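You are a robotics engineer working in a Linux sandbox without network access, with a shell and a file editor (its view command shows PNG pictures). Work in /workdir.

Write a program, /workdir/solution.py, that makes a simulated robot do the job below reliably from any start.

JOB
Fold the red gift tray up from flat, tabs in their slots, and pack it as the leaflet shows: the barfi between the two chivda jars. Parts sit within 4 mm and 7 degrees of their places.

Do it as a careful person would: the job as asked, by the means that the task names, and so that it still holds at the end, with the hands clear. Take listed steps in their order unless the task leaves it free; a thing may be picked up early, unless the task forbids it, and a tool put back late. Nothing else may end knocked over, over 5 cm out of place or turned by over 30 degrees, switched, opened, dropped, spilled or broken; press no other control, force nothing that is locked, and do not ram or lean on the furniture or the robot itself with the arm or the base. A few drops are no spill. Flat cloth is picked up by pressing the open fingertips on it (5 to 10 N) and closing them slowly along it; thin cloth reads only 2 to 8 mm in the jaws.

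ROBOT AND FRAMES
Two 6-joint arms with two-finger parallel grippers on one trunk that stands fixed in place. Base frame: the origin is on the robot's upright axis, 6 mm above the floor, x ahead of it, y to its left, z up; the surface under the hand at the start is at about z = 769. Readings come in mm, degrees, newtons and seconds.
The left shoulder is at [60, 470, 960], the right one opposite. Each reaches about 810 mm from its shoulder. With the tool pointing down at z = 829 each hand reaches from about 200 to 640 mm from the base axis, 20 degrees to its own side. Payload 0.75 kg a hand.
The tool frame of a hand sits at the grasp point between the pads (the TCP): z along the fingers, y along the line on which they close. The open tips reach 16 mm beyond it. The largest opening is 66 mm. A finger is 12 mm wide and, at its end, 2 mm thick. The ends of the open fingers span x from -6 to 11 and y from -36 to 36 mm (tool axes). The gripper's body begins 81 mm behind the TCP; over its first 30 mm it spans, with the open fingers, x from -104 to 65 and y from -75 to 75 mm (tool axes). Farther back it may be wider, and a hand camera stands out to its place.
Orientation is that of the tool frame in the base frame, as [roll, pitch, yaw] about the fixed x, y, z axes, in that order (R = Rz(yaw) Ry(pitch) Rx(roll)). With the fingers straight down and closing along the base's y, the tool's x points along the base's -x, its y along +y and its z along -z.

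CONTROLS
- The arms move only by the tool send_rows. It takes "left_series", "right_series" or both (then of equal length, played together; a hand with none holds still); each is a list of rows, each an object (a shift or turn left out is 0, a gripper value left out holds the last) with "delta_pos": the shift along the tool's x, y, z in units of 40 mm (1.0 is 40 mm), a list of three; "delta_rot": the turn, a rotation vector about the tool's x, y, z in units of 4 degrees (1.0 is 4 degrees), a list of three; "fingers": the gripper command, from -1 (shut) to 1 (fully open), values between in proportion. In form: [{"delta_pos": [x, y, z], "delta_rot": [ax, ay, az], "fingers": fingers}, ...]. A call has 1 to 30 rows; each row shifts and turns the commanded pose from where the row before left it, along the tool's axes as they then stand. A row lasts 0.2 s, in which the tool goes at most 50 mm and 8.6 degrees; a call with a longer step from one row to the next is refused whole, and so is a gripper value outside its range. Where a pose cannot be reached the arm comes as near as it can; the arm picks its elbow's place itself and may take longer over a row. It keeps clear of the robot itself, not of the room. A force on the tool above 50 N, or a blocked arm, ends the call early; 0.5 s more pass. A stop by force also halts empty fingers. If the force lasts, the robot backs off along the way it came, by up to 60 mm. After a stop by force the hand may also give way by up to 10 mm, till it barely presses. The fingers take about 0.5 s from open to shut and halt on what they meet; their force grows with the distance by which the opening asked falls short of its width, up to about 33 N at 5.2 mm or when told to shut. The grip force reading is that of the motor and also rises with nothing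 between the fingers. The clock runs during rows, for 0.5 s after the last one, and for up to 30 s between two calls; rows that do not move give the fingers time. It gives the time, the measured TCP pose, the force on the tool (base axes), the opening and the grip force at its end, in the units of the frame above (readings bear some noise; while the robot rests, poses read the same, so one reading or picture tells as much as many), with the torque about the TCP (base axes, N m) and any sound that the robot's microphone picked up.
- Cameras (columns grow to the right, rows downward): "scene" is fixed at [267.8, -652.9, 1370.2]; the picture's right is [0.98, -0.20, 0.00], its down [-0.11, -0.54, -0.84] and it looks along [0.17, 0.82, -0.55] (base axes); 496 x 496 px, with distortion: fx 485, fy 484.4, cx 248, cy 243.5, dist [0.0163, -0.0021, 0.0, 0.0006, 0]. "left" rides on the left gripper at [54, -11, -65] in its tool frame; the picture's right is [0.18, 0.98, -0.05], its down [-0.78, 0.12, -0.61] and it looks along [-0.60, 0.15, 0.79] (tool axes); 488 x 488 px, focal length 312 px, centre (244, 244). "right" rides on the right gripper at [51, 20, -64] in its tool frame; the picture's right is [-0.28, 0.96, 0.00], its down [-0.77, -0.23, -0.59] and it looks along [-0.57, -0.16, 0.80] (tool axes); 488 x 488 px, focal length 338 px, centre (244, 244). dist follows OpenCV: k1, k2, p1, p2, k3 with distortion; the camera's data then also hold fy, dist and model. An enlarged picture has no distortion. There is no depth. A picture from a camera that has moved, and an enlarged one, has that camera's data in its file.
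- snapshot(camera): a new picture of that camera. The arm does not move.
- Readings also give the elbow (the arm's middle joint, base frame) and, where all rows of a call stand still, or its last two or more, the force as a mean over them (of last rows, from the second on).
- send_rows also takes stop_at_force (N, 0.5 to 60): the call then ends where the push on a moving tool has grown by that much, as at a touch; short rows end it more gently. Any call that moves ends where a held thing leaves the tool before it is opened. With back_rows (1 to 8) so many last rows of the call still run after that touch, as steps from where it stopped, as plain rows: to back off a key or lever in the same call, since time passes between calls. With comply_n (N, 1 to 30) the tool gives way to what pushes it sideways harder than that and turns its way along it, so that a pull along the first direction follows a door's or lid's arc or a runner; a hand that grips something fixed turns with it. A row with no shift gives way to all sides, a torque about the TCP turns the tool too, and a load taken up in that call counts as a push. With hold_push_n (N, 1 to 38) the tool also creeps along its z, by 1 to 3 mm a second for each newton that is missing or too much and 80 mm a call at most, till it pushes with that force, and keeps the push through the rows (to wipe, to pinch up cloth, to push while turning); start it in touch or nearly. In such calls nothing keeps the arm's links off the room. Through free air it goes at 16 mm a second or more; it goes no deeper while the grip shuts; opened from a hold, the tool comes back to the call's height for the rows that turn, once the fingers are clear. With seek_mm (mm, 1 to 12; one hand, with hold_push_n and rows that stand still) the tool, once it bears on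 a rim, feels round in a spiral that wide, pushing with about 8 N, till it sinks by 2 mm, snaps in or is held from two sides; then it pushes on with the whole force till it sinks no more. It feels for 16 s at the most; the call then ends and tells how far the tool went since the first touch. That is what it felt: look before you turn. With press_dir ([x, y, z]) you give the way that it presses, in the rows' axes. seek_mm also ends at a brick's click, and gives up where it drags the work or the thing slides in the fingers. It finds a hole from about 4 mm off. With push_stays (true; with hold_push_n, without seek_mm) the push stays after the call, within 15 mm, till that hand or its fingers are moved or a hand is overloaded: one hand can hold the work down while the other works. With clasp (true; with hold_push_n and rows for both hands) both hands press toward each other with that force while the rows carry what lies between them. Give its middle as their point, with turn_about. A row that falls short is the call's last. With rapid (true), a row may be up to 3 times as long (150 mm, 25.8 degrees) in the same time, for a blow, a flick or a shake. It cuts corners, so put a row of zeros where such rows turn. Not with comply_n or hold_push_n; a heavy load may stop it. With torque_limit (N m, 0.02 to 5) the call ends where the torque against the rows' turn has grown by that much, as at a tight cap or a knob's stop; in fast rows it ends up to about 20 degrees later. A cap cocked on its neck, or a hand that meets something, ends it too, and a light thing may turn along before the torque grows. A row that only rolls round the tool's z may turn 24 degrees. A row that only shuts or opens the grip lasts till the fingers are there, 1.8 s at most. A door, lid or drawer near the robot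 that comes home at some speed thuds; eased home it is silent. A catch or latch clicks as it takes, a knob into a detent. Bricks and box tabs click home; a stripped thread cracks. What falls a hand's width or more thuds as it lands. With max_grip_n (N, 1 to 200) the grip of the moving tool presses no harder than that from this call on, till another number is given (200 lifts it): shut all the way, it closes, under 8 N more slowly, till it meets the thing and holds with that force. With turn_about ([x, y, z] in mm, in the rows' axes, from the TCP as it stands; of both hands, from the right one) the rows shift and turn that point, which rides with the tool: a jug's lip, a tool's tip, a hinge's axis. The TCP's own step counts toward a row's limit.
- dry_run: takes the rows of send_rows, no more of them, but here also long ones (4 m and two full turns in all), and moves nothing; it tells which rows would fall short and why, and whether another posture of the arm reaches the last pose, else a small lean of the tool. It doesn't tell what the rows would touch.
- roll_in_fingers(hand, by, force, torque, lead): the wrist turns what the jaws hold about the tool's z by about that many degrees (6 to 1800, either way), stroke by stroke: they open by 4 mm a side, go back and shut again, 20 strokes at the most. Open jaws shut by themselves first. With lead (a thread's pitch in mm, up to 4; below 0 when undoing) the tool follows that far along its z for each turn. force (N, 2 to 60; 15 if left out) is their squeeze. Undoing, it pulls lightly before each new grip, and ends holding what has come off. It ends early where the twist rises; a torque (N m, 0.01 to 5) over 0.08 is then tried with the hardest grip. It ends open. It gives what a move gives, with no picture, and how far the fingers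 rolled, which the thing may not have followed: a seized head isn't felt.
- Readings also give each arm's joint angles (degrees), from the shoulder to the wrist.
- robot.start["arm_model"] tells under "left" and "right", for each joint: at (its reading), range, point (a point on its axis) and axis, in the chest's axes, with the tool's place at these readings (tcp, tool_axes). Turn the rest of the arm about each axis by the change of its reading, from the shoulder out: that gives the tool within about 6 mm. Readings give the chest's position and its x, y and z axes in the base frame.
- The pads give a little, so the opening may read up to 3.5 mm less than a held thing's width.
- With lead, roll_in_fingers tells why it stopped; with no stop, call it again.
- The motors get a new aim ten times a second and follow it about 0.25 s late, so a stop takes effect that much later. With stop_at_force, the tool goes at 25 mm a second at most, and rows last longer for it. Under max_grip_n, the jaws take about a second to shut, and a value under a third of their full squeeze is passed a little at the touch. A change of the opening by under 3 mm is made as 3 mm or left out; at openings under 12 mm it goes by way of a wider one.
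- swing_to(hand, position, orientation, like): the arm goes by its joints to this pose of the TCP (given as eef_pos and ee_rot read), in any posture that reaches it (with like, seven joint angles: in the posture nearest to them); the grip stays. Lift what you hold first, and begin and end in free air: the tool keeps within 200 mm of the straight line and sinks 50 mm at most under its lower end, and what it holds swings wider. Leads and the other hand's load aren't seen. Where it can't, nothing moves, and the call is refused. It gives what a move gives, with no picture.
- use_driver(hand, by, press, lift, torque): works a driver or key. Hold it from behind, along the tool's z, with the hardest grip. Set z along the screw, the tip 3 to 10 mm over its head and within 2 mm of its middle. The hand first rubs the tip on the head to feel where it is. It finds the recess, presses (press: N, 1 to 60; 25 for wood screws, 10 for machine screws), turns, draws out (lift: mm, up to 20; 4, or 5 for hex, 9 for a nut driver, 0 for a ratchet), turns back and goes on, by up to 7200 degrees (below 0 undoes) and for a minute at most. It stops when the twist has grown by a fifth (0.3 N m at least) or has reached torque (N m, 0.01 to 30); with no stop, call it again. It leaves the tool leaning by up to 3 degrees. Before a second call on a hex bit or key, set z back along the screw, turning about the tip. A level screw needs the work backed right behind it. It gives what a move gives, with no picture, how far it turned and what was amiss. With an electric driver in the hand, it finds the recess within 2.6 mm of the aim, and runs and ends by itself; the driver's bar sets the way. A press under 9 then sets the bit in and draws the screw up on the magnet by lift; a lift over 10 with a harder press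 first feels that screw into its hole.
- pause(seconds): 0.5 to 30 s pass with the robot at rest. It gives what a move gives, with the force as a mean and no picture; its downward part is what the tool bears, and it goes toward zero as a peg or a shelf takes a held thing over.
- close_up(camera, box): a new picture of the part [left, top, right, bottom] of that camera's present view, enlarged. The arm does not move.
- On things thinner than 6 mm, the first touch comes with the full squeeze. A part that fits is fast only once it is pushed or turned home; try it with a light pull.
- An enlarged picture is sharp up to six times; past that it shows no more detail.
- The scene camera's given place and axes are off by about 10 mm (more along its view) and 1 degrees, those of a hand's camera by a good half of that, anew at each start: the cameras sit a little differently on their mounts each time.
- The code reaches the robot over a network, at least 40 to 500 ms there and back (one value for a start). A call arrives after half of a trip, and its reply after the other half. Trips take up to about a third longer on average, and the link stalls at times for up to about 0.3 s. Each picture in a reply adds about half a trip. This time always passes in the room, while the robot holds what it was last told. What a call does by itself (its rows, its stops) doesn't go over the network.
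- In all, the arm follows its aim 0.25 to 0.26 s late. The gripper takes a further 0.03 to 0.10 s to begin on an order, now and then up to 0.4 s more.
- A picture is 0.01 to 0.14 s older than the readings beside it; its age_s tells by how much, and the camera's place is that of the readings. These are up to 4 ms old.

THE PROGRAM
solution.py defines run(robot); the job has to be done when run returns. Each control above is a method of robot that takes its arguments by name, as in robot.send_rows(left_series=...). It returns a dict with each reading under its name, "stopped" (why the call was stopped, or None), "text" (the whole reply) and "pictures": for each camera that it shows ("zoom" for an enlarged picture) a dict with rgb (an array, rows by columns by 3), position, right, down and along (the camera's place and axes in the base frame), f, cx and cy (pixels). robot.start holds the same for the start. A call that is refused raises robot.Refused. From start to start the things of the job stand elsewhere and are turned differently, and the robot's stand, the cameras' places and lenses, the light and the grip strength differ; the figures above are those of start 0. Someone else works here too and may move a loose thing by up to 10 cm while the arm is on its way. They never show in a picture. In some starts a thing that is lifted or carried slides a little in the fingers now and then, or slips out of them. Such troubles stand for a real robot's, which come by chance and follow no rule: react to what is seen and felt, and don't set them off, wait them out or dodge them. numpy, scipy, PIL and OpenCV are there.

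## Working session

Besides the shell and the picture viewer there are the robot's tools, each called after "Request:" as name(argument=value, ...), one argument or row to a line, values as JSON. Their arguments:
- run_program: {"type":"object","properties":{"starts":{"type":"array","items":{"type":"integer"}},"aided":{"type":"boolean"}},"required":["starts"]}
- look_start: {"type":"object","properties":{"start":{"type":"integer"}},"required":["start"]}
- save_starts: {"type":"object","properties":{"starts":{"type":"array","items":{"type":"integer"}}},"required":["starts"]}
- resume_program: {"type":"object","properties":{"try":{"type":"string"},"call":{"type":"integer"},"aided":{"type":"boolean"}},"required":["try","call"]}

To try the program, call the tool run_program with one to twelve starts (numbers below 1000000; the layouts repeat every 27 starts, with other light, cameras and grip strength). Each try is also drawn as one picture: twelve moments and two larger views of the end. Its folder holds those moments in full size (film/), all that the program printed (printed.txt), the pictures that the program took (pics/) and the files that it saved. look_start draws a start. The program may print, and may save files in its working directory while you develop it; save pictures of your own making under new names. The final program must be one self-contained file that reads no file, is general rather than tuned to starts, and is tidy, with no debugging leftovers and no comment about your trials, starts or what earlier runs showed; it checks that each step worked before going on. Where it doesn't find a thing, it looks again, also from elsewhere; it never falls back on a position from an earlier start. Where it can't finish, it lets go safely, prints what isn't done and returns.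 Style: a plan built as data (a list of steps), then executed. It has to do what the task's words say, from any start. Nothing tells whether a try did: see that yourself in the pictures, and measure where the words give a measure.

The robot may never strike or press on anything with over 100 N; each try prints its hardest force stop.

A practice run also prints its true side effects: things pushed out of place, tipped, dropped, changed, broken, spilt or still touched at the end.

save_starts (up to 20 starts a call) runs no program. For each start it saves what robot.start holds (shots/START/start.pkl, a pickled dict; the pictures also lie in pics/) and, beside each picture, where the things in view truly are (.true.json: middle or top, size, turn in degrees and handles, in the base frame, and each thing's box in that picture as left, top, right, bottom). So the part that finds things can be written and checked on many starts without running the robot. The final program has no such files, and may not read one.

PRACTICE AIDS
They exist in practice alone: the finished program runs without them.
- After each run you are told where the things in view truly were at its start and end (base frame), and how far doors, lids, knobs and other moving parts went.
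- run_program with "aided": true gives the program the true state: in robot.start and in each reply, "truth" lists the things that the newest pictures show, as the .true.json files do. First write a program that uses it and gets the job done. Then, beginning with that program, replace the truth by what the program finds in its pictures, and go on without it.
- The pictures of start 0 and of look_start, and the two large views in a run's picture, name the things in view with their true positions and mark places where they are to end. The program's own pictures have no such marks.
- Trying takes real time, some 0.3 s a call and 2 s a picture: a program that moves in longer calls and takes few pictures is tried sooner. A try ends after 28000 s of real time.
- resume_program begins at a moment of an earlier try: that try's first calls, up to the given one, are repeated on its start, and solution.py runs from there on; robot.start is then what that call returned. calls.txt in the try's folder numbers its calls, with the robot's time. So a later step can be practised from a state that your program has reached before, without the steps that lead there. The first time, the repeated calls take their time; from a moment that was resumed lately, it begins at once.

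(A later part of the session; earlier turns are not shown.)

```bash
cd /workdir && cat src/g_end.py && cat exp/e9.py && cat src/dev.py && cat exp/e8.py
```

```text
CLOSED = {**dict.fromkeys(ENDS[1] + [EARS[1, 1], EARS[1, -1]], 90), **dict.fromkeys(WALLS.values(), 89)}
SPRUNG = dict(zip(ENDS[1] + [EARS[1, 1], EARS[1, -1]], (50, 35, 75, 82, 82)))


def holding_pose(arm, tray, stretch=0.98):
    """Where the right hand presses the far end down while the left one folds; None if it does not reach."""
    x, z, leans = (-102, HEIGHT, (50, 55, 45, 60)) if tray.angles[ENDS[-1][0]] > 60 else (-122, CARD, (35, 40, 45, 50, 30))
    for lean in leans:
        T = tray.place @ at_tip(turn(Y, -lean) @ facing(-Z, Y), (x, 0, z + 5.5 * ray(lean)[1]))
        if arm.reaches(backed_off(T), raised(T, 10), T, stretch=stretch):
            return T
    return None


def backed_off(T):
    return raised(T @ pose(None, -50 * Z), 60)


def hold_down(cell):
    arm, T = cell.right, holding_pose(cell.right, cell.tray)
    if T is None:
        raise Trouble("the tray is out of the right hand's reach")
    arm.swing(backed_off(T))
    arm.go((raised(T, 14), 50))
    glance(cell, cell.hand_view(cell.left))
    arm.trim()
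    arm.go((T, 50), (T, 50, -6 * Z), step=6)
    along, touched = cell.tray.place[:3, 0], arm.tip()
    # On top of a closed end it also pushes along the tray, until that begins to slide; else the tray would tip up.
    for push in range(6, 24, 4) if touched[2] > cell.table + HEIGHT / 2 else [0]:
        arm.go((T, 50, push * along - 30 * Z), wait=1)
        if (arm.tip() - touched) @ along > 1:
            break
    cell.held_down = True


def let_up(cell):
    arm, T = cell.right, cell.right.aim
    cell.held_down = False
    arm.go(raised(T, 14), backed_off(T))
    cell.park(arm)


def ear_pose(tray, side, flip, angle, wall=90):
    """The pose in which the fingers hold an ear from above, with it and its wall folded so far."""
    along = turn(X, wall) @ turn(-Y, angle) @ X
    grasp = (EAR_CREASE, HALF_WIDTH, CARD / 2) + turn(X, wall) @ (0, 27, 0) + 50 * along
    return tray.place @ at_tip(facing(-Z, flip * turn(Z, -side * angle) @ Y), grasp * (1, side, 1))


def ear_flip(cell, tray, side, stretch=0.98):
    def poses(flip):
        held = [ear_pose(tray, side, flip, angle) for angle in (-15, 70, 147, 80)]
        return [raised(held[0], 90), *held, raised(held[-1], 70)]

    return easier_flip(cell.left, poses, stretch)


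def fold_ear(cell, side):
    """Take an ear between the fingers and turn it about its crease, well past square, since it springs back."""
    arm, before, flip = cell.left, cell.tray, ear_flip(cell, cell.tray, side)
    if flip is None:
        raise Trouble("the ear is out of reach")
    rest = float(np.clip(before.angles[EARS[1, side]], -15, 90))
    first = ear_pose(before, side, flip, rest, before.angles[WALLS[side]])
    arm.swing(raised(first, 90))
    arm.go((raised(first, 42), OPEN), grip=200)
    arm.trim()
    arm.go(first, (ear_pose(before, side, flip, rest), 0), step=10, wait=3)
    arm.go(*[ear_pose(before, side, flip, a) for a in (*span(rest, 147, 6), 147, 147, *span(147, 92, 7))], swivel=7.5)
    arm.grip(40)
    arm.go(raised(arm.aim, 70))
    cell.tray = before.bent({EARS[1, side]: 80, WALLS[side]: 81})
    survey(cell, before)


def on_flap(outer, top, inner, along, out=0.0):
    """A place on the back of the inner wall, with the three creases of the end folded so far."""
    angle = outer + top + inner
    return (END_CREASES[0], CARD / 2) + WALL * ray(outer) + 7 * ray(outer + top) + along * ray(angle) + out * ray(angle - 90)


def roll_stroke(at, folded):
    """The waypoints in which the fingers come down outside an end that is folded so far, lift it, and curl it over the ears."""
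    def astride(outer, angle, height, press=0.0):
        tip = on_flap(outer, 0.3 * (angle - outer), 0.7 * (angle - outer), 47, 1.5)
        across = (END_CREASES[0], CARD / 2) + height * ray(outer) + 1.5 * ray(outer - 90) - tip
        return at(tip, max(-47, heading(across), 0.6 * (angle - 272)), min(OPEN, np.linalg.norm(across)), press)

    if folded[0] > 30 and sum(folded) > 110:
        tip = on_flap(*folded, 45, 4)
        lean = max(-47, heading(on_flap(*folded, 0) + (14, -14) - tip))
        over = [at(tip + (0, up), lean, OPEN) for up in (60, 20, 0)]
        return over, [astride(66, 66 + sum(folded[1:]), 56)], [astride(*row) for row in ((80, 185, 44), (86, 192, 32), (88, 200, 22, 4))]
    under = [at((260, 100), -47), at((255, 14), -47), at((255, 3), -47), at((231, 3), -47, 0, 2)]
    lift = [at(on_flap(0, 0, a, 52 - a / 8), -47) for a in span(0, 40, 4)]
    lift += [at(on_flap(a, 10, 31, 47), -47, min(46, a)) for a in span(0, 62, 4)]
    return under, lift, [astride(*row) for row in ((76, 135, 60), (83, 160, 44), (86, 180, 32), (88, 200, 22, 4))]


def on_wedge(at, width, squeeze=0.0):
    """The waypoint in which jaws this wide sit evenly on the wedge that the two walls of an end make."""
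    lean = -math.degrees(math.asin((width - 9) / 94))
    return at((END_CREASES[0] + 2, 20) - width * ray(lean), lean, width, np.interp(width, (15, 40), (4, 12)), squeeze)


def tuck_stroke(at):
    """The waypoints in which the shut jaws lean inward, so that the inner finger draws the tabs down into their slots."""
    return [at((101, 17), lean, max(8.5, 9.5 + 50 * ray(lean - 8)[1]), 24, OPEN, toward=295) for lean in (0, 0, 0, 0, 8, 14, 20)]


def roll_flip(cell, tray, stretch=0.98):
    rolling = (260, 100, -47, 0), (255, 3, -47, 0), (135, 110, -47, 46), (60, 70, -38, 62), (100, 20, 0, 9), (100, 17, 20, 20), (88, 60, -47, 0)
    return easier_flip(cell.left, lambda flip: [Plane(tray, 0, 0, 0, flip).pose(tip, lean, width) for *tip, lean, width in rolling], stretch)


def tuck_in(cell, at):
    """Squeeze the two walls of a curled end together, each time drawing the ears a little further down, until the tabs click."""
    arm = cell.left
    for _ in range(12):
        clicks = cell.link.clicks
        arm.go(on_wedge(at, min(arm.opening() + 4, OPEN - 4)), wait=2)
        arm.go(on_wedge(at, arm.opening(), OPEN), step=2, wait=8)
        peek(cell)  # DEV
        if arm.opening() < 5:
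            raise Trouble("the end has got out of the fingers")
        if arm.opening() < 13:
            arm.go(*tuck_stroke(at), swivel=2, wait=1)
            peek(cell)  # DEV
            arm.go(at((97, 17), 18, 30, 2), wait=2)
            if cell.link.clicks > clicks:
                return


def roll_end(cell):
    arm, before, flip = cell.left, cell.tray, roll_flip(cell, cell.tray)
    if flip is None:
        raise Trouble("the end flap is out of reach")
    at = Plane(before, 0, 0, 0, flip)
    under, lift, curl = roll_stroke(at, before.angles[ENDS[1]])
    arm.swing(under[0][0])
    arm.go(under[1], step=12, grip=200)
    arm.trim()
    arm.go(*under[2:], step=4)
    arm.go(*lift)
    peek(cell)  # DEV
    arm.go(*curl, step=5, swivel=3)
    peek(cell)  # DEV
    cell.tray = before.bent(SPRUNG)
    tuck_in(cell, at)
    arm.go(at((90, 30), 5, 34), at((88, 85), -10, 34), at((88, 85), -47), at((88, 70), -47))
    peek(cell)  # DEV
    arm.go(at((88, 63), -47, 0, 8), at((88, 62), -47, 0, 22), at((88, 62), -47, 0, 34), step=4, wait=2)
    peek(cell)  # DEV
    arm.go(at((88, 70), -47), at((88, HOVER), -20, OPEN))
    let_up(cell)
    survey(cell, before.bent(CLOSED), before)
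def tuck_in(cell,at):
    arm=cell.left
    def chew():
        for _ in range(12):
            arm.go(on_wedge(at, min(arm.opening() + 4, OPEN - 4)), wait=2)
            arm.go(on_wedge(at, arm.opening(), OPEN), step=2, wait=8)
            if arm.opening()<11: break
        print('chewed',_+1); peek(cell)
    for press,toward,z,leans in ((24,295,17,(8,14,20,28)),(38,285,17,(8,14,20,28)),(40,305,17,(8,14,20,28)),(38,285,30,(8,14,22,34)),(38,280,17,(-6,-12,-20))):
        chew(); clicks=cell.link.clicks; print('VARIANT',press,toward,z)
        w=lambda lean:at((101, z), lean, max(8.5, 9.5 + (67-z) * ray(abs(lean) - 8)[1]), press, OPEN, toward=toward)
        if z>20: arm.go(at((94,z+3),0,16),wait=2); arm.go(at((101,z+3),0,9,2,OPEN),wait=6)
        arm.go(w(0),wait=3); show(cell,arm,'0'); peek(cell)
        for lean in leans:
            arm.go(w(lean),swivel=2,wait=1); show(cell,arm,str(lean)); peek(cell)
        arm.go(at((97, 17), lean, 40, 2), wait=2); peek(cell)
        if cell.link.clicks>clicks: return
def trial(c):
    VERB[0]=0; PEEK[0]=1; WATCH[:]=['roll_end']
    execute(c,PLAN[:4]+[PLAN[4]._replace(tries=8)])


# ---- development harness
import pickle
np.set_printoptions(suppress=True,linewidth=200,precision=2)
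LOG=[]; TRUTH={}; CELL=[]
def _note(r):
    if 'truth' in r and any(t['name']=='chivda jar' for t in r['truth']): TRUTH['jars']={'all':[t for t in r['truth'] if t['name']=='chivda jar']}
    for t in r.get('truth',[]): TRUTH[t['name'].replace('gift tray ','')]=t
_call=Link.call
def _logged(s,control,**kw):
    r=_call(s,control,**kw); _note(r); s.n=getattr(s,'n',0)+1
    if r.get('stopped'): print('  STOPPED',r['stopped'])
    if r.get('heard'): print('  HEARD',r['heard'])
    if control in('snapshot','close_up'):
        p=list(r['pictures'].values())[0]
        LOG.append(dict(n=s.n,cam=kw['camera'],pic={k:v for k,v in p.items() if k!='rgb'},last={k:v for k,v in s.last.items() if k not in('pictures','text','truth')},truth=dict(TRUTH),state=state(CELL[0]) if CELL else None))
    return r
Link.call=_logged
def state(c):
    d={k:v for k,v in c.__dict__.items() if k not in('link','left','right','scene_picture','tray','map','last_view')}
    d['items']=[(i.name,i.place) for i in c.items]
    d['tray']=c.tray and (c.tray.place,c.tray.angles)
    for a in (c.left,c.right): d[a.hand]={k:v for k,v in a.__dict__.items() if k not in('link','chain')}; d[a.hand]['chain']=dict(a.chain.__dict__)
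    return pickle.dumps(d)
def finish():
    pickle.dump(LOG,open('log.pkl','wb')); pickle.dump(CELL[0].scene_picture,open('scene.pkl','wb')); pickle.dump({k:v for k,v in CELL[0].map.__dict__.items() if k!='grid'},open('map.pkl','wb')); print(' '*2500)

NAMES=['front wall','back wall','left front ear','left back ear','right front ear','right back ear']+[a+b for a in('left ','right ') for b in('outer wall','wall top','inner wall')]
def true_tray(truth,like):
    t=truth['gift tray']; T=Tray(level(*t['centre'][:2],t['centre'][2]-1.5,t['yaw']+180),[truth.get(n,{}).get('now',0) for n in NAMES])
    return T if T.place[:3,0]@like.place[:3,0]>0 else T.reversed()
def I(a): return ' '.join('%d'%round(x) for x in a)
def F1(a): return ' '.join('%.1f'%x for x in a)
def tell(c,tag=''):
    s='#%d t%.0f %s at %s | %s | ex %s'%(c.link.n,c.link.last['time_s'],tag,I([*c.tray.place[:2,3],heading(c.tray.place[:3,0])]),I(c.tray.angles),I(100*np.ravel(getattr(c,'explained',0))))
    if 'gift tray' in TRUTH:
        T=true_tray(TRUTH,c.tray)
        if not hasattr(c,'W'): c.W=c.tray.place@inv(T.place)
        D=inv(c.W@T.place)@c.tray.place; s+=' || err %s | %s'%(F1([*D[:3,3],heading(D[:3,0])]),I(T.angles))
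    print(s)
def show(c,a,tag=''):
    W=inv(c.tray.place)
    print('   #%d'%c.link.n,a.hand[0],tag,'tips',F1(apply(W,a.tip(-1))),'/',F1(apply(W,a.tip(1))),'err',F1(W[:3,:3]@(a.now()-a.aim)[:3,3]),'F',I(W[:3,:3]@a.reading('force')),'w',a.opening(),a.reading('finger_force'))
_look=look
def look(c,a,*o,**k):
    c.explained=[]
    try: _look(c,a,*o,**k)
    finally: tell(c,'look')
_go=Arm.go; VERB=[1]; WATCH=['roll_end','tuck_in','settle','set_down','let_go']
def _shown(a,*p,**k):
    try: return _go(a,*p,**k)
    finally:
        import sys
        f=sys._getframe(1)
        if VERB[0] or f.f_code.co_name in WATCH: show(CELL[0],a,f.f_code.co_name)
Arm.go=_shown
RESUME=None
def begin(robot):
    if not RESUME:
        c=Cell(robot); CELL.append(c); return c
    import base64,zlib
    st,last,truth,n,sp,m=pickle.loads(zlib.decompress(base64.b85decode(RESUME))); TRUTH.update(truth)
    d=pickle.loads(st); c=Cell.__new__(Cell); c.link=Link(robot); c.link.last=last; c.link.n=n
    for h in SIDE:
        a=Arm.__new__(Arm); a.parked=None; a.__dict__.update(d.pop(h)); ch=Chain.__new__(Chain); ch.__dict__.update(a.chain); a.chain=ch; a.link=c.link; setattr(c,h,a)
    c.calibrated=True; c.failed_grasps=[]; c.__dict__.update(d); c.tray=Tray(*c.tray); c.items=[(Jar if k=='jar' else Barfi)(p) for k,p in d.get('items',[])]; c.scene_picture=sp; c.map=TableMap(); c.map.edges,c.map.looks=m['edges'],m['looks']; c.map.finish(m['blank']); CELL.append(c); return c
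def run(robot):
    c=begin(robot)
    try: trial(c)
    except Exception as e:
        import traceback; print("FAIL",repr(e),[(f.name,f.lineno) for f in traceback.extract_tb(e.__traceback__)][1:])
    finish()
def where():
    import sys,traceback; print('   at #%d'%CELL[0].link.n,[(f.name,f.lineno) for f in traceback.extract_tb(sys.exc_info()[2]) if f.name[0] not in '_<'][1:])
PEEK=[1]
def peek(c):
    if PEEK[0]: c.scene_view(apply(c.tray.place,[(200,80,0),(200,-80,130),(0,80,130),(0,-80,0)]))
    if PEEK[0] and TRUTH: T=true_tray(TRUTH,c.tray); print('   #%d peek'%c.link.n,I(T.angles),F1((inv(c.tray.place)@c.W@T.place)[:3,3]))

_notice=notice
def notice(c,v):
    DEBUG.clear(); seen=_notice(c,v); out=[]
    for it in seen:
        P=inv(c.tray.place)@it.place; ins=c.tray.holds(it.place[:3,3])
        s=it.name[0]+(' in '+F1(P[:2,3]) if ins else ' '+I([*it.place[:2,3],P[2,3]]))+(' y%.1f'%(heading((P if ins else it.place)[:3,0])%180) if it.name=='barfi' else '')
        tr=TRUTH.get('jars',{}).get('all',[]) if it.name=='jar' else [TRUTH[k] for k in('barfi pack',) if k in TRUTH]
        if tr and 'gift tray' in TRUTH:
            T=true_tray(TRUTH,c.tray); e=min((P[:2,3]-apply(inv(T.place),t['centre'])[:2] for t in tr),key=np.linalg.norm); s+=' (e %s)'%F1(e)
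        out.append(s)
    print('#%d t%.0f seen'%(c.link.n,c.link.last['time_s']),' | '.join(out),'||',' '.join('%d%s'%(100*d[0],'-jb'[int(d[1])]) for d in DEBUG))
    return seen
def trial(c):
    VERB[0]=0; PEEK[0]=0
    execute(c,PLAN)
```

```bash
cd /workdir && cat src/d_tray.py src/e_cell.py
```

```text
# ---------------------------------------------------------------- the tray

# In the tray's own axes x runs along it, toward the end that is being folded, and z is 0 on the table.
CARD = 3.0
HALF_WIDTH, WALL, HEIGHT = 69.0, 63.0, 66.0
EAR_CREASE = 104.9
END_CREASES = (108.3, 171.3, 178.2)
FLAP_END = 239.1


def plate(half):
    """The corners of both faces of a piece of card."""
    return np.array([[(x, y, z) for x, y in half] for z in (0, CARD)], float)


def mirrored(half):
    return plate(half + [(x, -y) for x, y in half])


FLOOR = mirrored([(-108.3, 69), (108.3, 69)])
LONG_WALL = plate([(-104.9, 69), (104.9, 69), (104.9, 131.9), (-104.9, 131.9)])
EAR = plate([(104.9, 129.9), (144.9, 127.2), (169.7, 113.9), (169.7, 76.2), (165.7, 72.2), (104.9, 72.2)])
END = [mirrored([(108.3, 68.7), (113, 70.4), (171.8, 70.4)]), mirrored([(171.3, 66.5), (178.2, 66.3)]),
       mirrored([(178.2, 66.3), (FLAP_END, 63.4)])]
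# Places in Tray.angles, by side (the sign of y) and end (the sign of x).
WALLS = {1: 0, -1: 1}
EARS = {(1, 1): 2, (1, -1): 3, (-1, 1): 4, (-1, -1): 5}
ENDS = {1: [6, 7, 8], -1: [9, 10, 11]}


class Tray:
    """Where the tray lies, and how far each of its creases is folded."""

    def __init__(self, place, angles=None):
        self.place, self.angles = place, np.zeros(12) if angles is None else np.array(angles, float)

    def at(self, x, y, z=0.0):
        return apply(self.place, (x, y, z))

    def bent(self, changes):
        return Tray(self.place, [changes.get(i, angle) for i, angle in enumerate(self.angles)])

    def closed(self, end):
        return bool(np.all(self.angles[ENDS[end]] == 90))

    def play(self):
        """How freely each crease may have moved: a closed end holds its ears, and nearly holds the long walls."""
        play = np.array([1] * 6 + [0.6, 0.15, 0.6] * 2)
        for end in filter(self.closed, ENDS):
            play[ENDS[end] + [EARS[end, 1], EARS[end, -1]]] = 0
            play[list(WALLS.values())] *= 0.17
        return play

    def reversed(self):
        """The same tray, with its axes turned toward the other end."""
        return Tray(self.place @ level(0, 0, 0, 180), self.angles[[1, 0, 5, 4, 3, 2, 9, 10, 11, 6, 7, 8]])

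    def parts(self):
        """Each piece of card, with the pose that takes it from the flat blank to where it is."""
        yield self.place, FLOOR
        for side, i in WALLS.items():
            wall = about((0, HALF_WIDTH, CARD / 2), X, self.angles[i])
            yield self.place @ np.diag([1, side, 1, 1]) @ wall, LONG_WALL
            for end in ENDS:
                yield self.place @ np.diag([end, side, 1, 1]) @ wall @ about((EAR_CREASE, 0, CARD / 2), -Y, self.angles[EARS[end, side]]), EAR
        for end, creases in ENDS.items():
            T = self.place @ np.diag([end, 1, 1, 1])
            for x, i, faces in zip(END_CREASES, creases, END):
                T = T @ about((x, 0, CARD / 2), -Y, self.angles[i])
                yield T, faces

    def solids(self, eye):
        """What looks red from the eye: the near face of each piece, and of the outer end walls their edges too."""
        return [apply(T, np.vstack(faces) if faces is END[0] else faces[int((eye - T[:3, 3]) @ T[:3, 2] > 0)]) for T, faces in self.parts()]

    def holds(self, points):
        return np.all(np.abs(apply(inv(self.place), points)[..., :2]) < (100, HALF_WIDTH), axis=-1)

    def distance(self, points):
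        """How far points are from the walls of the finished tray."""
        p = apply(inv(self.place), points)
        return np.max([(np.abs(p[..., :2]) - (110, 72)).max(-1), ((99.8, 67.5) - np.abs(p[..., :2])).min(-1), p[..., 2] - HEIGHT], axis=0)

    def corners(self):
        return np.vstack([apply(T, np.vstack(faces)) for T, faces in self.parts()])


def take_red(view, tray):
    """Take the red patches of a view that can belong to the tray, and not the leaflet's drawings."""
    patches = view.patches("red")
    if not patches:
        raise Trouble("the tray is not in view")
    expected = np.zeros_like(patches[0])
    for outline in view.outlines(tray.solids(view.camera[:3, 3])):
        cv2.fillConvexPoly(expected, np.int32(outline), 1)
    view.take(sum(p for p in patches if p.sum() > 0.4 * patches[0].sum() or (p & expected).sum() > 0.8 * p.sum()))


def sight_blank(view, place, shift, tilt):
    """The flat blank's pose as this view has it, in all six numbers, and the weights of their errors."""
    take_red(view, Tray(place))
    middle = view.on_plane(2 * np.argwhere(view.coarse).mean(0)[None, ::-1], place[2, 3])[0]
    pivot = inv(place) @ pose(place[:3, :3], middle)

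    def moved(x):
        return place @ pivot @ small(x) @ inv(pivot)

    x, explained, jacobian = fit([view], lambda x: Tray(moved(x)).solids(view.camera[:3, 3]), [shift] * 3 + [tilt] * 3)
    spread = 4 * np.linalg.inv(jacobian.T @ jacobian) + np.diag([0.3, 0.3, 0.4, 0.08, 0.08, 0.08]) ** 2
    return moved(x), pivot, np.linalg.cholesky(np.linalg.inv(spread)).T, explained


def sight_tray(view, guess, shift=8.0, bend=12.0):
    """The tray as this view has it, found from a guess; the share of its border that is explained; and of its area that is not."""
    take_red(view, guess)

    def moved(x):
        return Tray(guess.place @ small(x), guess.angles + x[6:])

    def shape(x):
        return moved(x).solids(view.camera[:3, 3])

    x, explained, _ = fit([view], shape, np.r_[shift, shift, 1, 0.3, 0.3, shift / 2, bend * guess.play()])
    seen = moved(x)
    return Tray(level(*seen.place[:2, 3], guess.place[2, 3], heading(seen.place[:3, 0])), seen.angles), explained, view.mismatch(shape(x))


def centred(view, tray):
    """The finished tray, set exactly by where the red ends on its four rims in a view from above."""
    redness, steps, shift = np.float32(view.rgb) @ (1, -1, 0), np.arange(-5, 5.1, 0.25), np.zeros(3)
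    for outward, at, half in ((X, 109.8, 55), (-X, 109.8, 55), (Y, 67.8, 90), (-Y, 67.8, 90)):
        rim = np.linspace(-half, half, 80)[:, None, None] * np.cross(Z, outward) + (at + steps[:, None]) * outward + (HEIGHT - 1) * Z
        fall = np.maximum(-np.diff(sample(redness, view.project(apply(tray.place, rim))).mean(0)), 1e-3) ** 4
        shift += outward * (fall @ (steps[1:] + steps[:-1])) / fall.sum() / 4
    return Tray(tray.place @ pose(None, shift), tray.angles)


def guess_blank(view):
    """A first pose of the blank, from the size and the long axis of the largest red patch."""
    patches = view.patches("red")
    if not patches:
        raise Trouble("no red tray is in view")
    pixels = cv2.findContours(patches[0], cv2.RETR_EXTERNAL, cv2.CHAIN_APPROX_NONE)[0][0][:, 0]
    eye, z = view.camera[2, 3], view.camera[2, 3] - 700
    area = sum(cv2.contourArea(cv2.convexHull(np.float32(s[:, :2]))) for s in Tray(np.eye(4)).solids(Z))
    z = eye - (eye - z) * math.sqrt(area / cv2.contourArea(np.float32(view.on_plane(pixels, z)[:, :2])))
    m = cv2.moments(np.float32(view.on_plane(pixels, z)[:, :2]))
    return level(m["m10"] / m["m00"], m["m01"] / m["m00"], z, heading((m["mu20"] - m["mu02"], 2 * m["mu11"])) / 2 % 180)


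class TableMap:
    """The bare table round the blank: as far out from it as the views agree on no edge."""

    CELL = 2.0
    HALF = np.array([680.0, 440.0])

    def __init__(self):
        x, y = np.meshgrid(*(np.arange(-h, h, self.CELL) for h in self.HALF))
        self.grid = np.dstack([x, y, 0 * x])
        self.edges, self.looks = np.zeros(x.shape, np.uint8), np.zeros(x.shape, np.uint8)

    def add(self, view, blank):
        """Count the edges in a view in which the flat blank has this pose."""
        points = apply(blank, self.grid)
        pixels = np.float32(view.project(points))
        flat = np.log(cv2.remap(cv2.GaussianBlur(np.float32(view.rgb), (0, 0), 0.7), pixels, None, cv2.INTER_LINEAR) + 20)
        step = np.hypot(*np.gradient(cv2.GaussianBlur(flat, (0, 0), 0.8), axis=(0, 1))).max(2)
        steep = np.linalg.norm(points - view.camera[:3, 3], axis=2) < 2.4 * (view.camera[2, 3] - blank[2, 3])
        known = cv2.erode(cv2.remap(view.free, pixels, None, cv2.INTER_NEAREST), np.ones((11, 11))) & steep
        self.edges += cv2.dilate(np.uint8(step > 0.03), np.ones((3, 3))) & known
        self.looks += known

    def finish(self, blank):
        self.blank = blank
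        covered = np.zeros(self.looks.shape, np.uint8)
        for solid in Tray(np.eye(4)).solids(Z):
            cv2.fillConvexPoly(covered, cv2.convexHull(np.int32((solid[:, :2] + self.HALF) / self.CELL)), 1)
        bare = np.uint8(self.edges < 0.45 * self.looks) | cv2.dilate(covered, np.ones((15, 15)))
        middle, flags = tuple(self.HALF / self.CELL), cv2.INTER_NEAREST | cv2.WARP_FILL_OUTLIERS
        rays = np.minimum.accumulate(cv2.warpPolar(bare, (700, 1440), middle, 350, flags), axis=1)
        rays = cv2.morphologyEx(rays, cv2.MORPH_OPEN, np.ones((25, 1)))
        bare = cv2.warpPolar(rays, bare.shape[::-1], middle, 350, flags | cv2.WARP_INVERSE_MAP)
        self.bare = self._distances(bare)
        # Card may also pass over the table's front edge, as far as the robot's own plate.
        toward_robot = -blank[0, :2] * 90 / self.CELL
        beyond = cv2.warpAffine(bare, np.column_stack([np.eye(2), toward_robot]), bare.shape[::-1], flags=cv2.INTER_NEAREST)
        ahead = np.all(apply(blank, self.grid)[..., :2] > (PLATE_EDGE, Tray(blank).corners()[:, 1].min()), axis=2)
        self.airy = self._distances(bare | beyond & ahead)
        self.grid = None

    def _distances(self, mask):
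        return np.float16(self.CELL * (cv2.distanceTransform(mask, cv2.DIST_L2, 5) - cv2.distanceTransform(1 - mask, cv2.DIST_L2, 5)))

    def room(self, points, overhang=False):
        """How far each of these points is from the end of the bare table."""
        p = (apply(inv(self.blank), points)[..., :2] + self.HALF) / self.CELL
        p = np.int32(np.clip(p, 0, np.array(self.bare.shape[::-1]) - 1))
        return np.float32((self.airy if overhang else self.bare)[p[..., 1], p[..., 0]])


# ---------------------------------------------------------------- the workplace

# How far off Arm.errors may be, and then the blank's place and turn. All places are reckoned from the left arm's foot.
DOUBT = {"left": np.array([0.01, 0.2, 0.2, 3, 3, 3, 6, 6, 6, 0.5, 0.5, 0.5, 0.01, 0.01, 0.01, 30, 30, 30, 2]),
         "right": np.array([1.5, 0.2, 0.2, 3, 3, 3, 6, 6, 6, 0.5, 0.5, 0.5, 15, 15, 1.5, 0.01, 0.01, 0.01, 0.01])}
# Views of the blank for calibration: where along it, and the tool's lean, roll and lean aside.
CALIBRATION = {
    "left": [(60, 0, 0, 0), (60, 15, 80, 0), (90, 25, 160, 0), (-110, 45, 160, 10), (-20, 15, -160, -20), (20, 20, -80, 20),
             (130, -25, -60, -15), (-90, 0, 0, 0)],
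    "right": [(-130, 10, 0, 0), (-150, 35, 60, -20), (-150, 60, 150, 0), (-150, 35, -60, 20), (-170, 0, 10, 0)]}
TABLE_VIEWS = {"left": [(0, 130), (280, 70), (450, -30)], "right": [(-230, 80)]}


class Cell:
    """What is known of the workplace: the arms, the tray, and how the cameras truly sit."""

    def __init__(self, robot):
        self.link = Link(robot)
        self.left, self.right = (Arm(self.link, hand) for hand in SIDE)
        self.scene_picture = robot.start["pictures"]["scene"]
        self.scene_fix = np.eye(4)
        self.tray = self.map = self.blank_in_scene = None
        self.calibrated = self.held_down = False
        self.items, self.failed_grasps = [], []

    @property
    def table(self):
        return self.tray.place[2, 3]

    def balls(self):
        return [np.concatenate(part) for part in zip(*(arm.balls(arm.now(), arm.opening()) for arm in (self.left, self.right)))]

    def scene_view(self, around=None):
        """A new picture of the scene camera, enlarged around these points if any are given."""
        if around is None:
            picture = self.link.call("snapshot", camera="scene")["pictures"]["scene"]
        else:
            pixels = self.old_scene_view().project(around)
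            size = self.scene_picture["rgb"].shape[0] - 1
            half = min(size / 2, max(40, np.ptp(pixels, axis=0).max() / 2 + 15))
            middle = np.clip((pixels.min(0) + pixels.max(0)) / 2, half, size - half)
            picture = self.link.call("close_up", camera="scene", box=np.r_[middle - half, middle + half].round().tolist())["pictures"]["zoom"]
        return View(picture, self.scene_fix @ camera_pose(picture), self.balls())

    def old_scene_view(self):
        return View(self.scene_picture, self.scene_fix @ camera_pose(self.scene_picture), self.balls())

    def hand_view(self, arm):
        picture = self.link.call("snapshot", camera=arm.hand)["pictures"][arm.hand]
        read = camera_pose(picture) @ inv(arm.given_mount)
        view = View(picture, arm.true(read, arm.joints(), arm.errors) @ arm.mount(), self.balls())
        view.read, view.joints = read, arm.joints()
        return view

    def park(self, arm):
        """Put an arm where it hides least of the table from the scene camera."""
        if arm.parked is arm.aim:
            return
        eye, side = np.array(self.scene_picture["position"]), SIDE[arm.hand]
        sights = np.array([unit((x, y, 770) - eye) for x in range(220, 740, 40) for y in range(-380, 620, 40)])

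        def hidden(T):
            centres, radii = arm.balls(T, OPEN)
            off = np.linalg.norm(np.cross(sights[:, None], centres - eye), axis=2) - radii
            return np.count_nonzero(off.min(1) < 20) + np.linalg.norm(T[:3, 3] - (250, 350 * side, 1020)) / 50

        spots = [np.array([x, y * side, 1020.0]) for x in (120, 200, 280) for y in (170, 280, 400, 520, 620)]
        poses = [pose(arm.leaning(p, 0), p) for p in spots]
        arm.swing(min((T for T in poses if arm.reaches(T)), key=hidden))
        arm.parked = arm.aim

    def park_both(self):
        for arm in (self.right, self.left):
            self.park(arm)

    def make_way(self, arm):
        """Park the other arm."""
        self.park(self.right if arm is self.left else self.left)


def viewpoint(arm, R, target, distance):
    """The tool pose with axes R from which the hand camera has the target between the fingertips."""
    return pose(R, target - R @ (arm.mount()[:3, 3] + distance * arm.sight()))


def overlook(arm, target, distance, axes=()):
    """Bring a hand's camera over a point, with one of these tool axes or else as steeply as it can; tell if it got there."""
    if arm.opening() < OPEN - 8:
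        arm.grip(OPEN)
    axes = [*axes, *(arm.leaning(target, lean) for lean in (*range(-20, 70, 5), -35, -50))]
    return arm.swing_to_first(viewpoint(arm, R, target, distance) for R in axes)


def find_blank(cell):
    cell.park_both()
    cell.scene_fix, cell.map = np.eye(4), TableMap()
    whole = cell.scene_view()
    guess = guess_blank(whole)
    seen, _, _, explained = sight_blank(cell.scene_view(Tray(guess).corners()), guess, 20, 2)
    if explained < 0.75:
        raise Trouble("the flat tray was not made out")
    cell.map.add(whole, seen)
    cell.blank_in_scene = seen
    cell.tray = Tray(level(*seen[:3, 3], heading(seen[:3, 0])))


def calibrate(cell, arm):
    """Find the offsets of an arm's joints and camera from views of the blank. The left arm also fixes where that lies."""
    sightings, first, x = [], cell.tray.place, np.zeros(19)
    doubt = DOUBT[arm.hand]

    def misfit(x, view, seen, pivot, weights):
        camera = arm.true(view.read, view.joints, x) @ arm.given_mount @ small(x[6:12])
        D = inv(seen @ pivot) @ view.camera @ inv(camera) @ first @ level(*x[15:]) @ pivot
        return weights @ np.r_[D[:3, 3], np.degrees(log_rot(D[:3, :3]))]

    def fitted(sightings):
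        return least_squares(lambda x: np.concatenate([x / doubt] + [misfit(x, *s) for s in sightings]), x, x_scale=doubt)

    for along, lean, roll, aside in CALIBRATION[arm.hand]:
        target = cell.tray.at(along, 0)
        poses = (viewpoint(arm, arm.leaning(target, lean + more, roll, aside), target, 290) for more in (*range(0, 45, 5), -15, -30))
        if not arm.swing_to_first(T for T in poses if arm.lowest(T) > cell.table + 85):
            continue
        view = cell.hand_view(arm)
        seen, pivot, weights, explained = sight_blank(view, cell.tray.place, 20, 4)
        if explained > 0.7:
            sightings.append((view, seen, pivot, weights))
            if fitted(sightings).cost > 15 + 3 * len(sightings):
                sightings = min((sightings[:i] + sightings[i + 1:] for i in range(len(sightings))), key=lambda rest: fitted(rest).cost)
            x = fitted(sightings).x
            arm.errors, cell.tray = x[:15], Tray(first @ level(*x[15:]))
    print(arm.hand, F1(arm.errors), '%.1f' % fitted(sightings).cost, len(sightings))  # DEV
    if len(sightings) < len(CALIBRATION[arm.hand]) - 3:
        raise Trouble("the views of the flat tray do not agree")
    cell.scene_fix = cell.tray.place @ inv(cell.blank_in_scene)
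    for view, seen, *_ in sightings:
        cell.map.add(view, seen)
    for spot in TABLE_VIEWS[arm.hand]:
        if overlook(arm, cell.tray.at(*spot), 400):
            cell.map.add(cell.hand_view(arm), cell.tray.place)
    cell.park(arm)


def get_ready(cell):
    find_blank(cell)
    for arm in (cell.left, cell.right):
        calibrate(cell, arm)
    cell.map.finish(cell.tray.place)
    cell.calibrated = True
    tell(cell, 'cal')  # DEV


def look(cell, view, *others, **doubts):
    """Bring the tray up to date from a view. It is expected as it is known, or else as one of the others.

    It takes a close match for an end to count as newly closed."""
    matches = []
    for guess in (cell.tray, *others):
        tray, explained, missed = sight_tray(view, guess, **doubts)
        least, most = (0.85, 0.06) if guess.closed(1) > cell.tray.closed(1) else (0.6, 0.15)
        cell.explained.append((explained, missed))  # DEV
        if explained > least and missed < most:
            matches.append((explained - 2 * missed - np.abs(tray.angles - guess.angles).sum() / 1000, tray))
    if not matches:
        raise Trouble("the tray is not as expected")
    cell.tray = max(matches, key=lambda match: match[0])[1]


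def view_along(cell, along, distance, slant):
    """A view of the left hand from over the tray's long axis, which shows no wall edge on; slant tips it toward the far end."""
    arm = cell.left
    sight = facing(arm.sight(), arm.mount()[:3, 1])
    axes = [cell.tray.place[:3, :3] @ turn(Y, slant + more) @ facing(-Z, turn(Z, yaw) @ X) @ sight.T
            for more in (0, 8, -8, 16, -16) for yaw in (180, 0, 165, 195, 15, -15)]
    if not overlook(arm, cell.tray.at(along, 0, 20), distance, axes):
        raise Trouble("the tray is out of the left hand's sight")
    return cell.hand_view(arm)


def survey(cell, *others, **doubts):
    look(cell, view_along(cell, 30, 340, 8), *others, **doubts)


def glance(cell, view):
    """See that the tray has stayed. Gives it as this view has it, if that is clear."""
    tray, explained, missed = sight_tray(view, cell.tray, shift=3, bend=0)
    print('   glance %.2f %.2f' % (explained, missed), F1(gap(cell.tray.place, tray.place)))  # DEV
    if max(gap(cell.tray.place, tray.place)) > 12 or missed > 0.15:
        raise Trouble("the tray has been moved")
    return tray if explained > 0.7 else cell.tray


def approach(cell, hover):
    """Bring the left hand over the tray, and see from there where that is."""
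    cell.left.swing(hover)
    cell.tray = glance(cell, cell.hand_view(cell.left))
```

```bash
cd /workdir && cat src/f_fold.py src/h_move.py src/k_plan.py
```

```text
# ---------------------------------------------------------------- folding

HOVER = 130.0  # height of the fingertips between two pieces of work


class Plane:
    """Waypoints in an upright plane of the tray, with the jaws closing in that plane.

    A place in it is (outward, height); flip picks one of the two ways round that the hand can be."""

    def __init__(self, tray, x, y, outward, flip=1):
        self.frame, self.flip = tray.place @ level(x, y, 0, outward - 90), flip

    def pose(self, tip, lean=0.0, width=0.0):
        """The inner finger's tip is at tip, and the hand leans inward by lean."""
        return self.frame @ at_tip(turn(X, lean) @ facing(-Z, self.flip * Y), (0, *tip), -self.flip, width)

    def __call__(self, tip, lean=0.0, width=0.0, press=0.0, squeeze=0.0, toward=270):
        return self.pose(tip, lean, width), max(0.0, width - squeeze), self.frame[:3, :3] @ (0, *(press * ray(toward)))


def easier_flip(arm, poses, stretch=0.98):
    """The way round in which the hand goes through poses(flip) with the least roll of its wrist; None if in neither."""
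    rolls = {flip: max(abs(arm.solve(T)[5]) for T in poses(flip)) for flip in (1, -1) if arm.reaches(*poses(flip), stretch=stretch)}
    return min(rolls, key=rolls.get, default=None)


def springs_back_to(peak):
    return 0.6 * (min(peak, 146) - 12)


def pinch_stroke(length, rest, most):
    """How a flap that rests at an angle is bent further by one hand, which leans by no more than most.

    One fingertip pins the card down inside the crease. The other finger takes the flap's edge along as the hand leans
    over, and once the flap lies along that finger, its tip squeezes the flap down.
    Gives how far inside the pin is, and rows of (the flap's angle, lean, opening) for the edge and for the tip."""
    out, up = length * ray(rest)
    inside = float(np.clip(OPEN - 2.5 + 0.08 * up - out, 3, 55))
    most = min(most, np.interp(inside, (10, 21, 40, 55), (55, 50, 35, 21)))

    def tip_gap(angle, lean):
        return (1.5 + ray(angle) @ (1.5 + 2 * ray(lean)[1], inside)) / ray(angle - lean)[1]

    by_edge = []
    for angle in np.arange(rest, 150, 3.0):
        edge = length * ray(angle) + (inside, -2)
        across = math.sqrt(max(1.0, edge @ edge - up * up))
        lean = heading(edge) - heading((across, up))
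        if by_edge and (lean > most or angle - lean > 80):
            break
        by_edge.append((angle, lean, max(across - 0.08 * up - 2, tip_gap(angle, lean) if angle - lean > 60 else 0)))
    angle, lean, _ = by_edge[-1]
    if angle - lean < 65:
        return inside, by_edge, []
    last = np.interp(inside, (12, 21, 40, 55), (135, 143, 153, 156))
    by_tip = [(a, np.interp(a, (angle, last - 12), (lean, most))) for a in span(angle, last, 4)]
    return inside, by_edge, [(a, k, tip_gap(a, k)) for a, k in by_tip]


def pinch_poses(plane, most):
    return [plane.pose((0, HOVER), 0, OPEN)] + [plane.pose((-inside, CARD), lean, width) for inside, lean, width in
                                                ((0, -2, OPEN), (10, 0.4 * most, 60), (10, 0.7 * most, 60), (10, most, 50), (22, most - 5, 18))]


def pinch_spot(cell, tray, creases, most, stretch=0.98):
    """The first of these places on a crease at which the left hand can pinch, and the way round; None if at none."""
    for crease in creases:
        flip = easier_flip(cell.left, lambda flip: pinch_poses(Plane(tray, *crease, flip), most), stretch)
        if flip:
            return crease, flip
    return None


def pinch_up(cell, index, length, creases, most):
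    """Bend a flap further with one stroke of the left hand. A place on its crease is x, y and the outward direction."""
    arm, spot = cell.left, pinch_spot(cell, cell.tray, creases, most)
    if spot is None:
        raise Trouble("the crease is out of reach")
    crease, flip = spot
    approach(cell, Plane(cell.tray, *crease, flip).pose((0, HOVER), 0, OPEN))
    before, at = cell.tray, Plane(cell.tray, *crease, flip)
    rest = max(0.0, before.angles[index])
    out, up = length * ray(rest)
    inside, by_edge, by_tip = pinch_stroke(length, rest, most)
    expected = max(rest, springs_back_to((by_edge + by_tip)[-1][0]))
    pin = max(-inside, out + 3 - OPEN - 0.08 * up), CARD
    clear, width = max(pin[0], (out - OPEN) / 2), by_edge[0][2]
    back = [row for row in (by_edge + by_tip)[::-2] if row[0] > expected - 6]
    lean, flat = back[-1][1], rest < 15

    def squeeze(width):
        """The limit on the grip only holds while the jaws are not told to open, so a flat flap gets one order."""
        return width - by_edge[-1][2] + 6 if flat else 8

    arm.go(at((clear, up + 14), -2.2, OPEN), grip=10 if flat else 8)
    arm.trim()
    arm.go(at((clear, 12), -2.2, OPEN), at((pin[0], 7), -2.2, OPEN), at(pin, -2.2, OPEN), at(pin, -2.2, OPEN, 30), step=6)
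    arm.go(at(pin, -2.2, width, 30, squeeze(width)), wait=3)
    press = 30 + np.clip(24 - arm.reading("force")[2], -4, 8)
    with contextlib.suppress(Trouble):  # a flap that slips off early has still gained something
        arm.go(*[at(pin, lean, width, press, squeeze(width)) for _, lean, width in by_edge])
        if by_tip:
            arm.go(*[at(pin, lean, width, press + 2, 1.5) for _, lean, width in by_tip], wait=1, grip=25)
        arm.go(*[at(pin, lean, width, 28, flat * squeeze(width)) for _, lean, width in back])
    arm.go(at(pin, lean, OPEN, 20), wait=2)
    free = np.clip(length * ray(expected - 15)[0] + 10 - OPEN * ray(lean)[0], pin[0], 0)
    arm.go(at((pin[0], 8), lean, OPEN), at((free, 25), lean, OPEN), at((free, 80), lean, OPEN), at((0, HOVER), 0, OPEN))
    cell.tray = before.bent({index: expected})
    survey(cell, before)


def wall_pinch(tray, side):
    """A long wall's length, where it can be pinched, and how far. A flat one leaves the jaws room only at its ears."""
    if tray.angles[WALLS[side]] < 15:
        return 60.2, [(x, side * HALF_WIDTH, side * 90) for x in (118, -118)], 50
    return WALL, [(x, side * HALF_WIDTH, side * 90) for x in (15, -40, 60, -85, 90)], 55


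INNER_CREASE = [(END_CREASES[2], 0, 0)]


# ---------------------------------------------------------------- moving the tray

# Limits on an arm's stretch and on the room round the tray. The first leave room to drift; the last are for a crowded table.
MARGINS = ((0.94, 14), (0.96, 8), (0.972, 2), (0.972, -10))
FOLLOWS = 0.92  # the share of their way that the tray goes with fingertips pressed on it


def suits_wall(cell, tray, stretch, side):
    stages = (tray, tray.bent({WALLS[side]: 45}))
    return all(pinch_spot(cell, tray, *wall_pinch(stage, side)[1:], stretch) for stage in stages)


def suits_end(cell, tray, stretch):
    for_hand = apply(tray.place, [(300, 60, 0), (300, -60, 0), (380, 60, 0), (380, -60, 0), (150, -135, 0), (70, -125, 0)])
    return (tray.place[1, 0] > 0.5 and cell.map.room(for_hand, True).min() > (0.98 - stretch) * 300 - 5
            and holding_pose(cell.right, tray, stretch) is not None and roll_flip(cell, tray, stretch)
            and all(ear_flip(cell, tray, side, stretch) for side in WALLS)
            and pinch_spot(cell, tray, INNER_CREASE, 40, stretch))


def route(cell, handle, suits, turns):
    """The places through which the tray can slide, held at a point of it, to the nearest one that suits."""
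    tray, pivot = cell.tray, cell.tray.at(*handle)
    shifts = np.stack(np.meshgrid(np.arange(-300, 301, 15.0), np.arange(-450, 451, 15.0), 0, indexing="ij"), -1)
    rotations = np.array([turn(Z, a) for a in turns])

    def room(points, overhang):
        hull = cv2.convexHull(np.float32(points[:, :2]))[:, 0]
        rim = np.vstack([np.linspace(a, b, int(np.linalg.norm(b - a) / 50) + 1, False) for a, b in zip(hull, np.roll(hull, 1, 0))])
        return np.min([cell.map.room(pivot + shifts + rotations @ ((*p, pivot[2]) - pivot), overhang) for p in rim], axis=0)

    def place(index):
        return pose(None, shifts[index[0], index[1], 0]) @ about(pivot, Z, turns[index[2]]) @ tray.place

    held = [[cell.left.reaches(pose(cell.left.leaning(p, 0), p), stretch=0.96) for p in row] for row in pivot + shifts[:, :, 0]]
    spare = np.minimum(room(tray.corners(), True), room(apply(tray.place, FLOOR[0]), False) + 25)
    toll = (np.maximum(0, 25 - spare) / 3) ** 2 + 200 * ~np.array(held)[..., None]
    steps = np.linalg.norm((np.indices((3, 3, 3)).T - 1) * (15, 15, 20), axis=-1).T
    cost, start = np.full(toll.shape, 1e6), tuple(np.array(toll.shape) // 2)
    cost[start] = 0
    for _ in range(90):
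        cost = np.minimum(cost, grey_erosion(cost, structure=-steps, mode="nearest") + toll)
    for stretch, least in MARGINS:
        options = np.argwhere((spare > least) & np.array(held)[..., None] & (cost < 4000))
        for index in options[np.argsort(cost[tuple(options.T)])][:2500]:
            if suits(cell, Tray(place(index), tray.angles), stretch):
                path, padded = [index], np.pad(cost, 1, constant_values=1e6)
                while tuple(path[-1]) != start:
                    i, j, k = path[-1]
                    around = padded[i:i + 3, j:j + 3, k:k + 3] + np.where(steps, steps, 1e6)
                    path.append(path[-1] - 1 + np.unravel_index(np.argmin(around), around.shape))
                return [place(index) for index in path[::-1]]
    raise Trouble("there is no place for the tray within reach")


def drag(cell, suits):
    """Press two fingertips on the floor of the tray and draw it to a place that suits."""
    arm = cell.left
    handle = min(((x, y, CARD) for x in (-40, 0, 40) for y in (-20, 0, 20)), key=lambda p: np.linalg.norm(cell.tray.at(*p) - arm.chain.shoulder))
    places = route(cell, handle, suits, [0])
    point = cell.tray.at(*handle)
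    hovers = [raised(at_tip(arm.leaning(point, lean), point), HOVER) for lean in range(0, 45, 5)]
    hover = next((T for T in hovers if arm.reaches(T)), hovers[-1])
    approach(cell, hover)
    path = [at_tip(hover[:3, :3], point + (apply(place, handle) - point) / FOLLOWS) for place in places]
    arm.go((raised(path[0], 12), 60))
    press = 14
    arm.go((path[0], 60), (path[0], 60, -press * Z), step=6)
    for S, T in zip(path, path[1:]):
        arm.go((T, 60, 4 * unit(T[:3, 3] - S[:3, 3]) - press * Z), step=10)
        press = np.clip(press + 0.6 * (18 - arm.reading("force")[2]), 2, 24)
    before, moved = cell.tray, FOLLOWS * (arm.now() - path[0])[:3, 3] * (1, 1, 0)
    arm.go(raised(arm.now(), 8))
    arm.rise(HOVER)
    cell.tray = Tray(pose(None, moved) @ before.place, before.angles)
    survey(cell, *[Tray(blend(before.place, cell.tray.place, t), before.angles) for t in np.arange(0, 1, 0.125)], shift=20)


def slide(cell, suits):
    """Take a standing wall between the fingers, and slide and turn the tray toward a place that suits."""
    arm, before = cell.left, cell.tray
    middle = apply(inv(before.place), before.corners())[:, 0].mean()
    side = min(WALLS, key=lambda side: np.linalg.norm(before.at(middle, side * HALF_WIDTH) - arm.chain.shoulder))
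    places = route(cell, (middle, side * HALF_WIDTH, 55), suits, np.arange(-240, 241, 10))

    def held(place, flip):
        return place @ at_tip(facing(-Z, flip * Y), (middle, side * HALF_WIDTH, 38))

    def reached(flip):
        return next((n for n in range(len(places), 0, -1) if arm.reaches(*[held(place, flip) for place in places[:n]])), 0)

    flip = max((1, -1), key=reached)
    places = places[:reached(flip)]
    if len(places) < 2:
        raise Trouble("the tray's wall is out of reach")
    above = held(before.place @ pose(None, 8 * side * Y), flip)
    approach(cell, arm.drawn_in(raised(above, 90)))
    arm.go((raised(above, 38), OPEN), grip=20)
    arm.trim()
    arm.go((above, OPEN), (held(before.place, flip), 30), (held(before.place, flip), 0), step=10, wait=4)
    arm.go(*[raised(held(place, flip), 3) for place in places], step=16, wait=1, grip=200)
    cell.tray = Tray(places[-1], before.angles)
    arm.go(held(places[-1], flip), (held(places[-1], flip), 40), wait=2)
    arm.rise(90)
    survey(cell, shift=15)


# ---------------------------------------------------------------- the plan

# A step is done again and again, as often as it has tries, until its check holds. What it needs is seen to first.
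Step = namedtuple("Step", "name done do tries needs", defaults=(1, ()))


def within_reach(suits, move):
    return Step("bring the tray within reach", lambda cell: cell.held_down or suits(cell, cell.tray, 0.975), partial(move, suits=suits))


def wall_step(name, side, angle):
    return Step(name, lambda cell: cell.tray.angles[WALLS[side]] > angle,
                lambda cell: pinch_up(cell, WALLS[side], *wall_pinch(cell.tray, side)), 12,
                [within_reach(partial(suits_wall, side=side), drag)])


def ear_step(side):
    return Step("fold an ear in", lambda cell: cell.tray.angles[EARS[1, side]] > 65, partial(fold_ear, side=side))


def end_step(name):
    crease = Step("crease the inner wall", lambda cell: cell.tray.angles[ENDS[1][1:]].sum() > 11 or cell.held_down,
                  lambda cell: pinch_up(cell, ENDS[1][2], 61, INNER_CREASE, 40))
    hold = Step("hold the tray down", lambda cell: cell.held_down, hold_down)
    return Step(name, lambda cell: cell.tray.closed(1), roll_end, 20, [within_reach(suits_end, slide), crease, hold, ear_step(1), ear_step(-1)])


def face_other_end(cell):
    cell.tray = cell.tray.reversed()


def packing_steps():
    steps = []
    for name, home in zip(("put the barfi in the middle", "put a jar on one side", "put a jar on the other side"), HOMES):
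        steps.append(Step(name, partial(is_home, home=home), partial(pack, home=home), 16, list(steps)))
    return steps + [Step("have all three in their places", lambda cell: all(step.done(cell) for step in steps), inspect, 10, steps)]


PLAN = [
    Step("find the flat tray and calibrate on it", lambda cell: cell.calibrated, get_ready, 4),
    wall_step("raise one long wall half way", -1, 52),
    wall_step("raise the other long wall", 1, 76),
    wall_step("raise the first long wall fully", -1, 76),
    end_step("close one end, tabs in their slots"),
    Step("turn to the other end", lambda cell: cell.tray.closed(-1), face_other_end),
    end_step("close the other end, tabs in their slots"),
    within_reach(suits_packing, slide)._replace(tries=4),
    *packing_steps(),
]


def let_go(cell, arm):
    """Open a hand, after it has set down what it carries, and draw it up clear of the work."""
    if arm.reading("finger_force") > 2 and arm.opening() > 25:
        arm.lower(raised(arm.aim, min(0, cell.table + 15 - arm.tip()[2])))
    if arm.tip()[2] < cell.table + HOVER - 15:
        arm.go((arm.now(), min(OPEN, arm.opening() + 22)), wait=3, grip=200)
        arm.rise(cell.table + HOVER - arm.tip()[2])


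def withdraw(cell):
    for arm in (cell.left, cell.right):
        with contextlib.suppress(Trouble):
            if cell.calibrated:
                let_go(cell, arm)
    cell.held_down = False
    for arm in (cell.left, cell.right, cell.left):
        with contextlib.suppress(Trouble):
            cell.park(arm)


def find_tray(cell):
    """Find the tray anew, wherever it has got to and however its flaps have sprung."""
    view, known = cell.scene_view(), cell.tray
    take_red(view, known)
    seen, expected = (view.on_plane(2 * np.argwhere(mask).mean(0)[None, ::-1], cell.table + 20)[0]
                      for mask in (view.coarse, view.drawn(known.solids(view.camera[:3, 3]))))
    guesses = [Tray(pose(None, seen - expected) @ known.place @ level(0, 0, 0, yaw), known.angles) for yaw in (0, -30, 30, -60, 60)]
    view = cell.scene_view(np.vstack([guess.corners() for guess in guesses]))
    cell.tray = min((sight_tray(view, guess, shift=20, bend=0) for guess in guesses), key=lambda s: s[2])[0]
    if all(map(cell.tray.closed, ENDS)):
        return inspect(cell)
    changes = [{EARS[1, side]: 80} for side in WALLS] + [SPRUNG, CLOSED]
    survey(cell, *[cell.tray.bent(change) for change in changes if min(known.angles[:2]) > 60], shift=15, bend=20)


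def carry_out(cell, step):
    """Work on a step, and tell whether it is done."""
    lost = False
    for _ in range(step.tries):
        try:
            if lost and cell.calibrated:
                find_tray(cell)
            lost = False
            if step.done(cell):
                return True
            doing = next((need for need in step.needs if not need.done(cell)), step)
            print('>', doing.name)  # DEV
            doing.do(cell)
        except Trouble as trouble:
            print(f"Trouble while trying to {step.name}: {trouble}.")
            where()  # DEV
            withdraw(cell)
            lost = True
    return not lost and step.done(cell)


def execute(cell, plan):
    left = list(plan)
    try:
        while left and carry_out(cell, left[0]):
            left.pop(0)
    finally:
        withdraw(cell)
        print("Not done: " + "; ".join(step.name for step in left) + "." if left else "The tray is folded and packed.")


def run(robot):
    execute(Cell(robot), PLAN)
```

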